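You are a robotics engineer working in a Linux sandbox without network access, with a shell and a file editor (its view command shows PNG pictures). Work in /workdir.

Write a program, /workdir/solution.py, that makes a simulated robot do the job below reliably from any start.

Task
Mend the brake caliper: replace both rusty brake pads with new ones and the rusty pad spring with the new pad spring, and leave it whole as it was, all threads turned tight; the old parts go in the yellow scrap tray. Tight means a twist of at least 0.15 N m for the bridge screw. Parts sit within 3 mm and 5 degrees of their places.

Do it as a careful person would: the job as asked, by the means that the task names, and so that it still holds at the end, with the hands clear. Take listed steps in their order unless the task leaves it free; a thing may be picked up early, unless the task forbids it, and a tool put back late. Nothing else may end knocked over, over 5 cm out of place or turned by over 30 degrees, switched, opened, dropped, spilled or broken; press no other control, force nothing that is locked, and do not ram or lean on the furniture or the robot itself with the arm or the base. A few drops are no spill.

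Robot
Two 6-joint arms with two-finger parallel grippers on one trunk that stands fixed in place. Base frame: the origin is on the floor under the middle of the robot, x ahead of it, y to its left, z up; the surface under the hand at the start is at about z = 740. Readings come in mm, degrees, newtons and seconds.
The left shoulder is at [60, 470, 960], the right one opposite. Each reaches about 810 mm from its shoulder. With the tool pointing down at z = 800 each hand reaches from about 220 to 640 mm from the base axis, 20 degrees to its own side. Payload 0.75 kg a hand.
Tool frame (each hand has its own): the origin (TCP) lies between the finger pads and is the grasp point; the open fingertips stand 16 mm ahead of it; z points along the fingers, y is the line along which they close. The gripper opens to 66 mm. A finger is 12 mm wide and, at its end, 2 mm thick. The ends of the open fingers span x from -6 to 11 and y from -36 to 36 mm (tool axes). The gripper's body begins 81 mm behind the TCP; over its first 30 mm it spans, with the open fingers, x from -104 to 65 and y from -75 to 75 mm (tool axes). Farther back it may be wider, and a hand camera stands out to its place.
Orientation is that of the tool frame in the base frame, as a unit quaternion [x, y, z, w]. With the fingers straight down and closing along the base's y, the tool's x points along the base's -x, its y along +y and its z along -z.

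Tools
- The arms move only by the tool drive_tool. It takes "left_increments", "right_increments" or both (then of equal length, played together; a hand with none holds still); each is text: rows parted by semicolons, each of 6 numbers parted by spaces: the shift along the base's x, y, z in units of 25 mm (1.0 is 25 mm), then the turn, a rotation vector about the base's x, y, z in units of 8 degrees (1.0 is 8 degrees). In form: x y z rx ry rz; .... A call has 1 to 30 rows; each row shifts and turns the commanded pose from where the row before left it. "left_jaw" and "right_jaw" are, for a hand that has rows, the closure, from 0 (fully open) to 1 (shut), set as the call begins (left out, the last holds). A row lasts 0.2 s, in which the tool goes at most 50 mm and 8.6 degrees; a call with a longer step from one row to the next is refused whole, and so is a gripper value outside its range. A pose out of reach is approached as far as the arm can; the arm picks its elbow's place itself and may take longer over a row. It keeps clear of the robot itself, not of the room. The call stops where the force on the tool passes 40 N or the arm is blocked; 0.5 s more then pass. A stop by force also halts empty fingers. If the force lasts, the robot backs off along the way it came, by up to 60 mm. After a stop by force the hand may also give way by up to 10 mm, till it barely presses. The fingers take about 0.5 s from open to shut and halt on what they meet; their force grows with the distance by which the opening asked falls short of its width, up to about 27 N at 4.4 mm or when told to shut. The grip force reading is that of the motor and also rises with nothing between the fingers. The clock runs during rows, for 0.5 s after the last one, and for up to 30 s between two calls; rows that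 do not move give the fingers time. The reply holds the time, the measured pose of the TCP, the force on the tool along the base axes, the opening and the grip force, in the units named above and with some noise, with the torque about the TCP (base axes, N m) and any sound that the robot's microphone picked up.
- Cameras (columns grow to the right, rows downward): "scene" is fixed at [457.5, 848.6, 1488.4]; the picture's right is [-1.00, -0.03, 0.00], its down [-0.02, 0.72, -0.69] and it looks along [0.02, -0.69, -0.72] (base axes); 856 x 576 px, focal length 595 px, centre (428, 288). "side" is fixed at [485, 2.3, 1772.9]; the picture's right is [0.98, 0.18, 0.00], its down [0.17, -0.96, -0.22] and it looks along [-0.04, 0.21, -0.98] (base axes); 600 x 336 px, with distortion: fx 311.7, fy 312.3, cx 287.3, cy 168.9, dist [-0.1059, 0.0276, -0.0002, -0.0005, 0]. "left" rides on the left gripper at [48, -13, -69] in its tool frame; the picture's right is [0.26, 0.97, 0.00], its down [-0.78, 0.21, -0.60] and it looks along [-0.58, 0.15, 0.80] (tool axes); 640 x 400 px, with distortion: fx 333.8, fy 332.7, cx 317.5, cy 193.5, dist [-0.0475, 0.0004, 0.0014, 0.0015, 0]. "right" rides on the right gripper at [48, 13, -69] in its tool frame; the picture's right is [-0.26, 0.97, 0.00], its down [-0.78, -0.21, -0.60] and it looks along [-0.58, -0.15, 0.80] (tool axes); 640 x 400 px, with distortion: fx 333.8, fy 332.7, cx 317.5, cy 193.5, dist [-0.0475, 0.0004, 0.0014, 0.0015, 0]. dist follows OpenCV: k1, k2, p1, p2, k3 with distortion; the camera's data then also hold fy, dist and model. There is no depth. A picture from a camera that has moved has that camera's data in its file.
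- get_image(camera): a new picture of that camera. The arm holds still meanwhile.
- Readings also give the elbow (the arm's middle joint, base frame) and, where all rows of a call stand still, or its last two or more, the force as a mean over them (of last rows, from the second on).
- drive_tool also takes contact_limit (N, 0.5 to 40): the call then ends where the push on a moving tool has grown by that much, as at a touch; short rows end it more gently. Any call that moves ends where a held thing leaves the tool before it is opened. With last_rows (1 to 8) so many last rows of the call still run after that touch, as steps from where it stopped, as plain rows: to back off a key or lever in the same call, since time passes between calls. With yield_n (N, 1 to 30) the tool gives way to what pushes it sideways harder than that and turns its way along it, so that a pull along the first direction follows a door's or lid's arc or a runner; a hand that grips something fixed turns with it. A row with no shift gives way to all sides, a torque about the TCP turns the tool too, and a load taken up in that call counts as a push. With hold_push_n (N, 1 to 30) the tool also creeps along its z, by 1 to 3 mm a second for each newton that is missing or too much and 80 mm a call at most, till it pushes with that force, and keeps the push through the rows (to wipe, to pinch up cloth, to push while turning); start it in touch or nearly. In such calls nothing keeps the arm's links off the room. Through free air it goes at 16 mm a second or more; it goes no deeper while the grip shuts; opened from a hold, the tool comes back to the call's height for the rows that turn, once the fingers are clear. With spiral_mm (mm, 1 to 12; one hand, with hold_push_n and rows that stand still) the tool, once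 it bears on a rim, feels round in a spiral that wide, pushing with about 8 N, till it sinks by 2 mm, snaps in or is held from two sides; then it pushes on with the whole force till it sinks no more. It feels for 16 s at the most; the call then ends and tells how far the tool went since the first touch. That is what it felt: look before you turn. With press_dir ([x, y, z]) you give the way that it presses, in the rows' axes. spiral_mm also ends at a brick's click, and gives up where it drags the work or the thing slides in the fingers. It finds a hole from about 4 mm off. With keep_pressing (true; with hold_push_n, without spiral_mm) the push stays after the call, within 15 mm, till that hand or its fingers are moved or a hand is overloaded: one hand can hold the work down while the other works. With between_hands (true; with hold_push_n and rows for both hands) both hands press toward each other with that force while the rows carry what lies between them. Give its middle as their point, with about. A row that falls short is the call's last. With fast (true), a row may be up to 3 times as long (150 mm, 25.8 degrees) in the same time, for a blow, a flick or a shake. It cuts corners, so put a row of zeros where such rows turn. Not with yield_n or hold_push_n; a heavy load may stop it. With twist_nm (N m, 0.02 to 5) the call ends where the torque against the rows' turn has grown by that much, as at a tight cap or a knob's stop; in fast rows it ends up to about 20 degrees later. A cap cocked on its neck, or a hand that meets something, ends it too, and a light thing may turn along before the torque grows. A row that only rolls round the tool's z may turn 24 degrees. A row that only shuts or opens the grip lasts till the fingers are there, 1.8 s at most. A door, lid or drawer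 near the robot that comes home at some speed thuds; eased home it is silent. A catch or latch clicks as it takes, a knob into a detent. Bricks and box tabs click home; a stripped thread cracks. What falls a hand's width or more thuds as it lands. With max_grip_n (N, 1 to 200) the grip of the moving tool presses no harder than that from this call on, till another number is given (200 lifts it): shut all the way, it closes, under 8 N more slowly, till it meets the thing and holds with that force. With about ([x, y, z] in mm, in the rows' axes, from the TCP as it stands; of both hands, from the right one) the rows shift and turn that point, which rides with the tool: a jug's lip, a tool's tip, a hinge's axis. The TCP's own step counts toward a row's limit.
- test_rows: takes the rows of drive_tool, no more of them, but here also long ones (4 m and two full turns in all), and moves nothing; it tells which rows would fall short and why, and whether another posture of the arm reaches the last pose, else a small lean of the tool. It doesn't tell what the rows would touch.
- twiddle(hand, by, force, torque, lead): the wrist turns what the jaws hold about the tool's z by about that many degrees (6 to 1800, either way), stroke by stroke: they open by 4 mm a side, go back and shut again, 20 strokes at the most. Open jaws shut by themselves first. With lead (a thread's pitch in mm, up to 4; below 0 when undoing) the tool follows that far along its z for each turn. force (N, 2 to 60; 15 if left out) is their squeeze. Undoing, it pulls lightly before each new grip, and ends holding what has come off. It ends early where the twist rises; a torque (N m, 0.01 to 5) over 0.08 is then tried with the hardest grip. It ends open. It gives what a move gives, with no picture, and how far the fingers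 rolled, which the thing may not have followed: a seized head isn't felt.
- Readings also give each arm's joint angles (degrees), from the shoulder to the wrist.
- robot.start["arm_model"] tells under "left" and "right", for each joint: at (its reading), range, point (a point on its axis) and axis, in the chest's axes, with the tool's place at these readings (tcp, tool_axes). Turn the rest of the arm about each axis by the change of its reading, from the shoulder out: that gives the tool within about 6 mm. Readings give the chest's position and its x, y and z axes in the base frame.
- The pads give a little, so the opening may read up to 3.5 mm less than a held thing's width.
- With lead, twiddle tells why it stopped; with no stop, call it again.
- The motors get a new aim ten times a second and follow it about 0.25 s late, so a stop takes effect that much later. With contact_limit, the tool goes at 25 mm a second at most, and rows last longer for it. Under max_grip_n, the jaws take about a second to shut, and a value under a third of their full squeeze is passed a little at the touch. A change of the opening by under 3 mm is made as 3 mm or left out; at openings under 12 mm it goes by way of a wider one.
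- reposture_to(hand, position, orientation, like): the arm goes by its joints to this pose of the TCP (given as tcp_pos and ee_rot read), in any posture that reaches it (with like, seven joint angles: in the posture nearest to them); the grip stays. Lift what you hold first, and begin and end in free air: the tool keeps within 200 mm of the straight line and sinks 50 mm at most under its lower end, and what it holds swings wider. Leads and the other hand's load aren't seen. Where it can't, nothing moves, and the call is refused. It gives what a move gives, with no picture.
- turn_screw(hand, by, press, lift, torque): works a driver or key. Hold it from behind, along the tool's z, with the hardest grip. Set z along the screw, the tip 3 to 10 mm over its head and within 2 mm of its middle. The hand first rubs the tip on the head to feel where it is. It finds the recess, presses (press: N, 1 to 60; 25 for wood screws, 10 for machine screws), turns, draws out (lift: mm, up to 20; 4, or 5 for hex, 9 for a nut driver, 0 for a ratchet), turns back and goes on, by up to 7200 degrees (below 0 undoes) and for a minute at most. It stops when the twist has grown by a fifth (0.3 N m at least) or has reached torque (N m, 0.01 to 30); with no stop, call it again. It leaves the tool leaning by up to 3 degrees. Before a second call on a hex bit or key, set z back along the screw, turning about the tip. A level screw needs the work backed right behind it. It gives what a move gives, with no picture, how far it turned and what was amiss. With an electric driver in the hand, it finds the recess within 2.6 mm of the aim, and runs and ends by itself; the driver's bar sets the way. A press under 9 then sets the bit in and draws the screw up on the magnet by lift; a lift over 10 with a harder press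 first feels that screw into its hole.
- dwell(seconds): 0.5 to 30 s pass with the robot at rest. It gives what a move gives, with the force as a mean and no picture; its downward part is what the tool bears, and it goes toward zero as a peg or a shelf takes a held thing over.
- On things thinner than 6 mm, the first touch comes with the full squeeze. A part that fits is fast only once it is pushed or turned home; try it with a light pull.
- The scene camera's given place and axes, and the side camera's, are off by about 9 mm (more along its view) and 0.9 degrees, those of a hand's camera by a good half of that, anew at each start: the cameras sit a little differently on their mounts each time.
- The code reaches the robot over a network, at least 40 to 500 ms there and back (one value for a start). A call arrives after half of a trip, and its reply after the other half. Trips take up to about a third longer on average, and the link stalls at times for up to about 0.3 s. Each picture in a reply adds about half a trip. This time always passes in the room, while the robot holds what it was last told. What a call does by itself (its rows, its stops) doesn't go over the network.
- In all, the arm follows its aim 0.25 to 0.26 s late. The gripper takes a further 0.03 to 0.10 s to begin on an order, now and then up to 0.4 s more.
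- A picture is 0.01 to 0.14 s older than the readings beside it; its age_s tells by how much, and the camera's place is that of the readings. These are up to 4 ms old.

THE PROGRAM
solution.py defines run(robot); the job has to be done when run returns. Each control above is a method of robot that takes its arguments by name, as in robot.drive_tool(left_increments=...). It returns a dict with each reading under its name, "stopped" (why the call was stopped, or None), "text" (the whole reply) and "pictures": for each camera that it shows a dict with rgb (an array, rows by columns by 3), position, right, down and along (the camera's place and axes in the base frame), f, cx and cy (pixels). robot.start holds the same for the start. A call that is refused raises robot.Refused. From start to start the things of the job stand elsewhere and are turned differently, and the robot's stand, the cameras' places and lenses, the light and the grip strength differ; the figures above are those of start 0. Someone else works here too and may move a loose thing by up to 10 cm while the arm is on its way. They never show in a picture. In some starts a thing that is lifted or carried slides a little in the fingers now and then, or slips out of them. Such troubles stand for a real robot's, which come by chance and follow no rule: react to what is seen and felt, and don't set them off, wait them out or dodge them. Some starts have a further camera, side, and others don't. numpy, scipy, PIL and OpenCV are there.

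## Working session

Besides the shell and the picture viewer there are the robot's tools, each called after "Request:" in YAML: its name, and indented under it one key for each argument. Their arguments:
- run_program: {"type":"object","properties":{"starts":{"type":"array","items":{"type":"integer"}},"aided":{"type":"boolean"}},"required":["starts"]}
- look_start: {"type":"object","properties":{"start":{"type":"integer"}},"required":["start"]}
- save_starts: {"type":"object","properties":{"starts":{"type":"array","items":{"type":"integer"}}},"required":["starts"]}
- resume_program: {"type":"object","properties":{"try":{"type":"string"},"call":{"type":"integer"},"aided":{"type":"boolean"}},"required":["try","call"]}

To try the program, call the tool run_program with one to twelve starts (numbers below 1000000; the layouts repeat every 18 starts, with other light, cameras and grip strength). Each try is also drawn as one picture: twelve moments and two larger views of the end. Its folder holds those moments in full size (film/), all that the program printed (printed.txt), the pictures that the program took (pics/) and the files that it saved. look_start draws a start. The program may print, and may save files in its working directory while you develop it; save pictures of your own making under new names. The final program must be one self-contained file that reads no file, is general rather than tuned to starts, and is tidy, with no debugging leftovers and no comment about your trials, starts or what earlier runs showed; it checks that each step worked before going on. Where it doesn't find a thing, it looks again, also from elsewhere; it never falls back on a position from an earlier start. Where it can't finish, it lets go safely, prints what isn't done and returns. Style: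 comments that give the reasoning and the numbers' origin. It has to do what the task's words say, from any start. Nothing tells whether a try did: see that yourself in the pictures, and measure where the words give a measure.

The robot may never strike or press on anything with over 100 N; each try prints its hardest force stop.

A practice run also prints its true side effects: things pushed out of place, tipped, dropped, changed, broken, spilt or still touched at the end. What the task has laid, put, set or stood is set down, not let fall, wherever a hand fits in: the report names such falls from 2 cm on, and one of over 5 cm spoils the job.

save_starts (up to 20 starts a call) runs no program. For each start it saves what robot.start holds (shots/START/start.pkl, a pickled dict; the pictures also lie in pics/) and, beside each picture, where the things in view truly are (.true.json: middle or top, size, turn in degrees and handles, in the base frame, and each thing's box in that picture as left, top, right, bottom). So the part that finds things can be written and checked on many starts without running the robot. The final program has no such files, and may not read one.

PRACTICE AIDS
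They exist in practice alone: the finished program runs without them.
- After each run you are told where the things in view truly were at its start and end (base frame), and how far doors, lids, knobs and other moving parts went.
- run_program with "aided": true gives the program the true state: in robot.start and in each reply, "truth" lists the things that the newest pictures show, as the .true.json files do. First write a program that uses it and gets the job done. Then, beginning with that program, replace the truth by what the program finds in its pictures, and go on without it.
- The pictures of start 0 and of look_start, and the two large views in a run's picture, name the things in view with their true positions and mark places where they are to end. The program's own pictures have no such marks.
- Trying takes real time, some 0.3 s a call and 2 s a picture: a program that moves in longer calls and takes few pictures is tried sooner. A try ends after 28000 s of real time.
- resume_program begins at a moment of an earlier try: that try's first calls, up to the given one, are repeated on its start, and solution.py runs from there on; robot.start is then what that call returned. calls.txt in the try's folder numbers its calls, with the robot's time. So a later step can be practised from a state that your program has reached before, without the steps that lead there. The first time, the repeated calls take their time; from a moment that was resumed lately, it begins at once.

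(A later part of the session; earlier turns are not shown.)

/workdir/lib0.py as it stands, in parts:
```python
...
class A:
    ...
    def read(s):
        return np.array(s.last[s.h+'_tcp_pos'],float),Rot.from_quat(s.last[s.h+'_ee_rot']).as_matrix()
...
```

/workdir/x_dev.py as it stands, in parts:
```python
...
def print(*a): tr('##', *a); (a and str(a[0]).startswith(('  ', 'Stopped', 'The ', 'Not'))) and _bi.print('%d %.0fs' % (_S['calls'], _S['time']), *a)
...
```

View /workdir/v/far2.png

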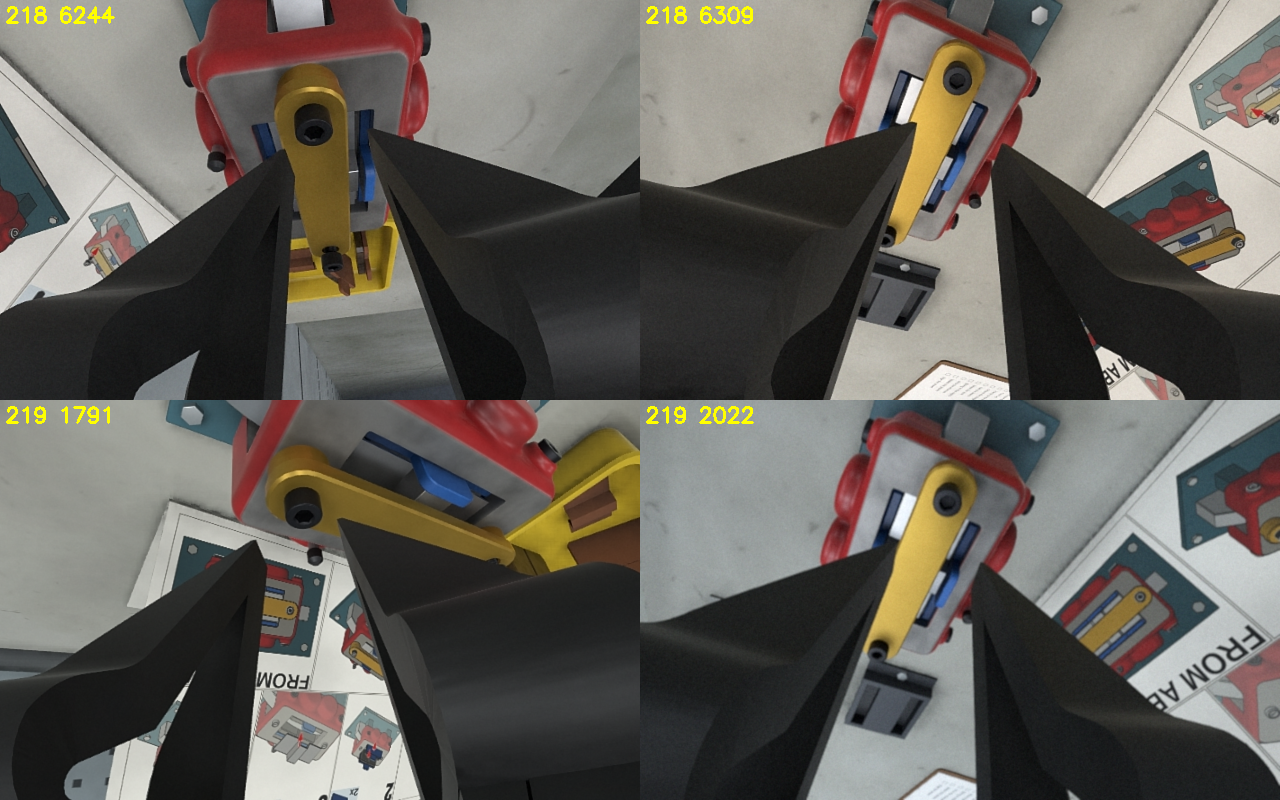

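```bash
cd /workdir && cmp solution.py solution_077.py && echo "identical to tested build" && python3 -c "import ast;t=ast.parse(open('solution.py').read());print('parses; defines run:',any(isinstance(n,ast.FunctionDef) and n.name=='run' for n in t.body))" && (grep -nE "(^|[^_a-zA-Z.])open\(|np\.load|pickle|imread|imwrite|\"truth\"|'truth'" solution.py || echo "no file access, no use of truth")
```

```text
identical to tested build
parses; defines run: True
no file access, no use of truth
```

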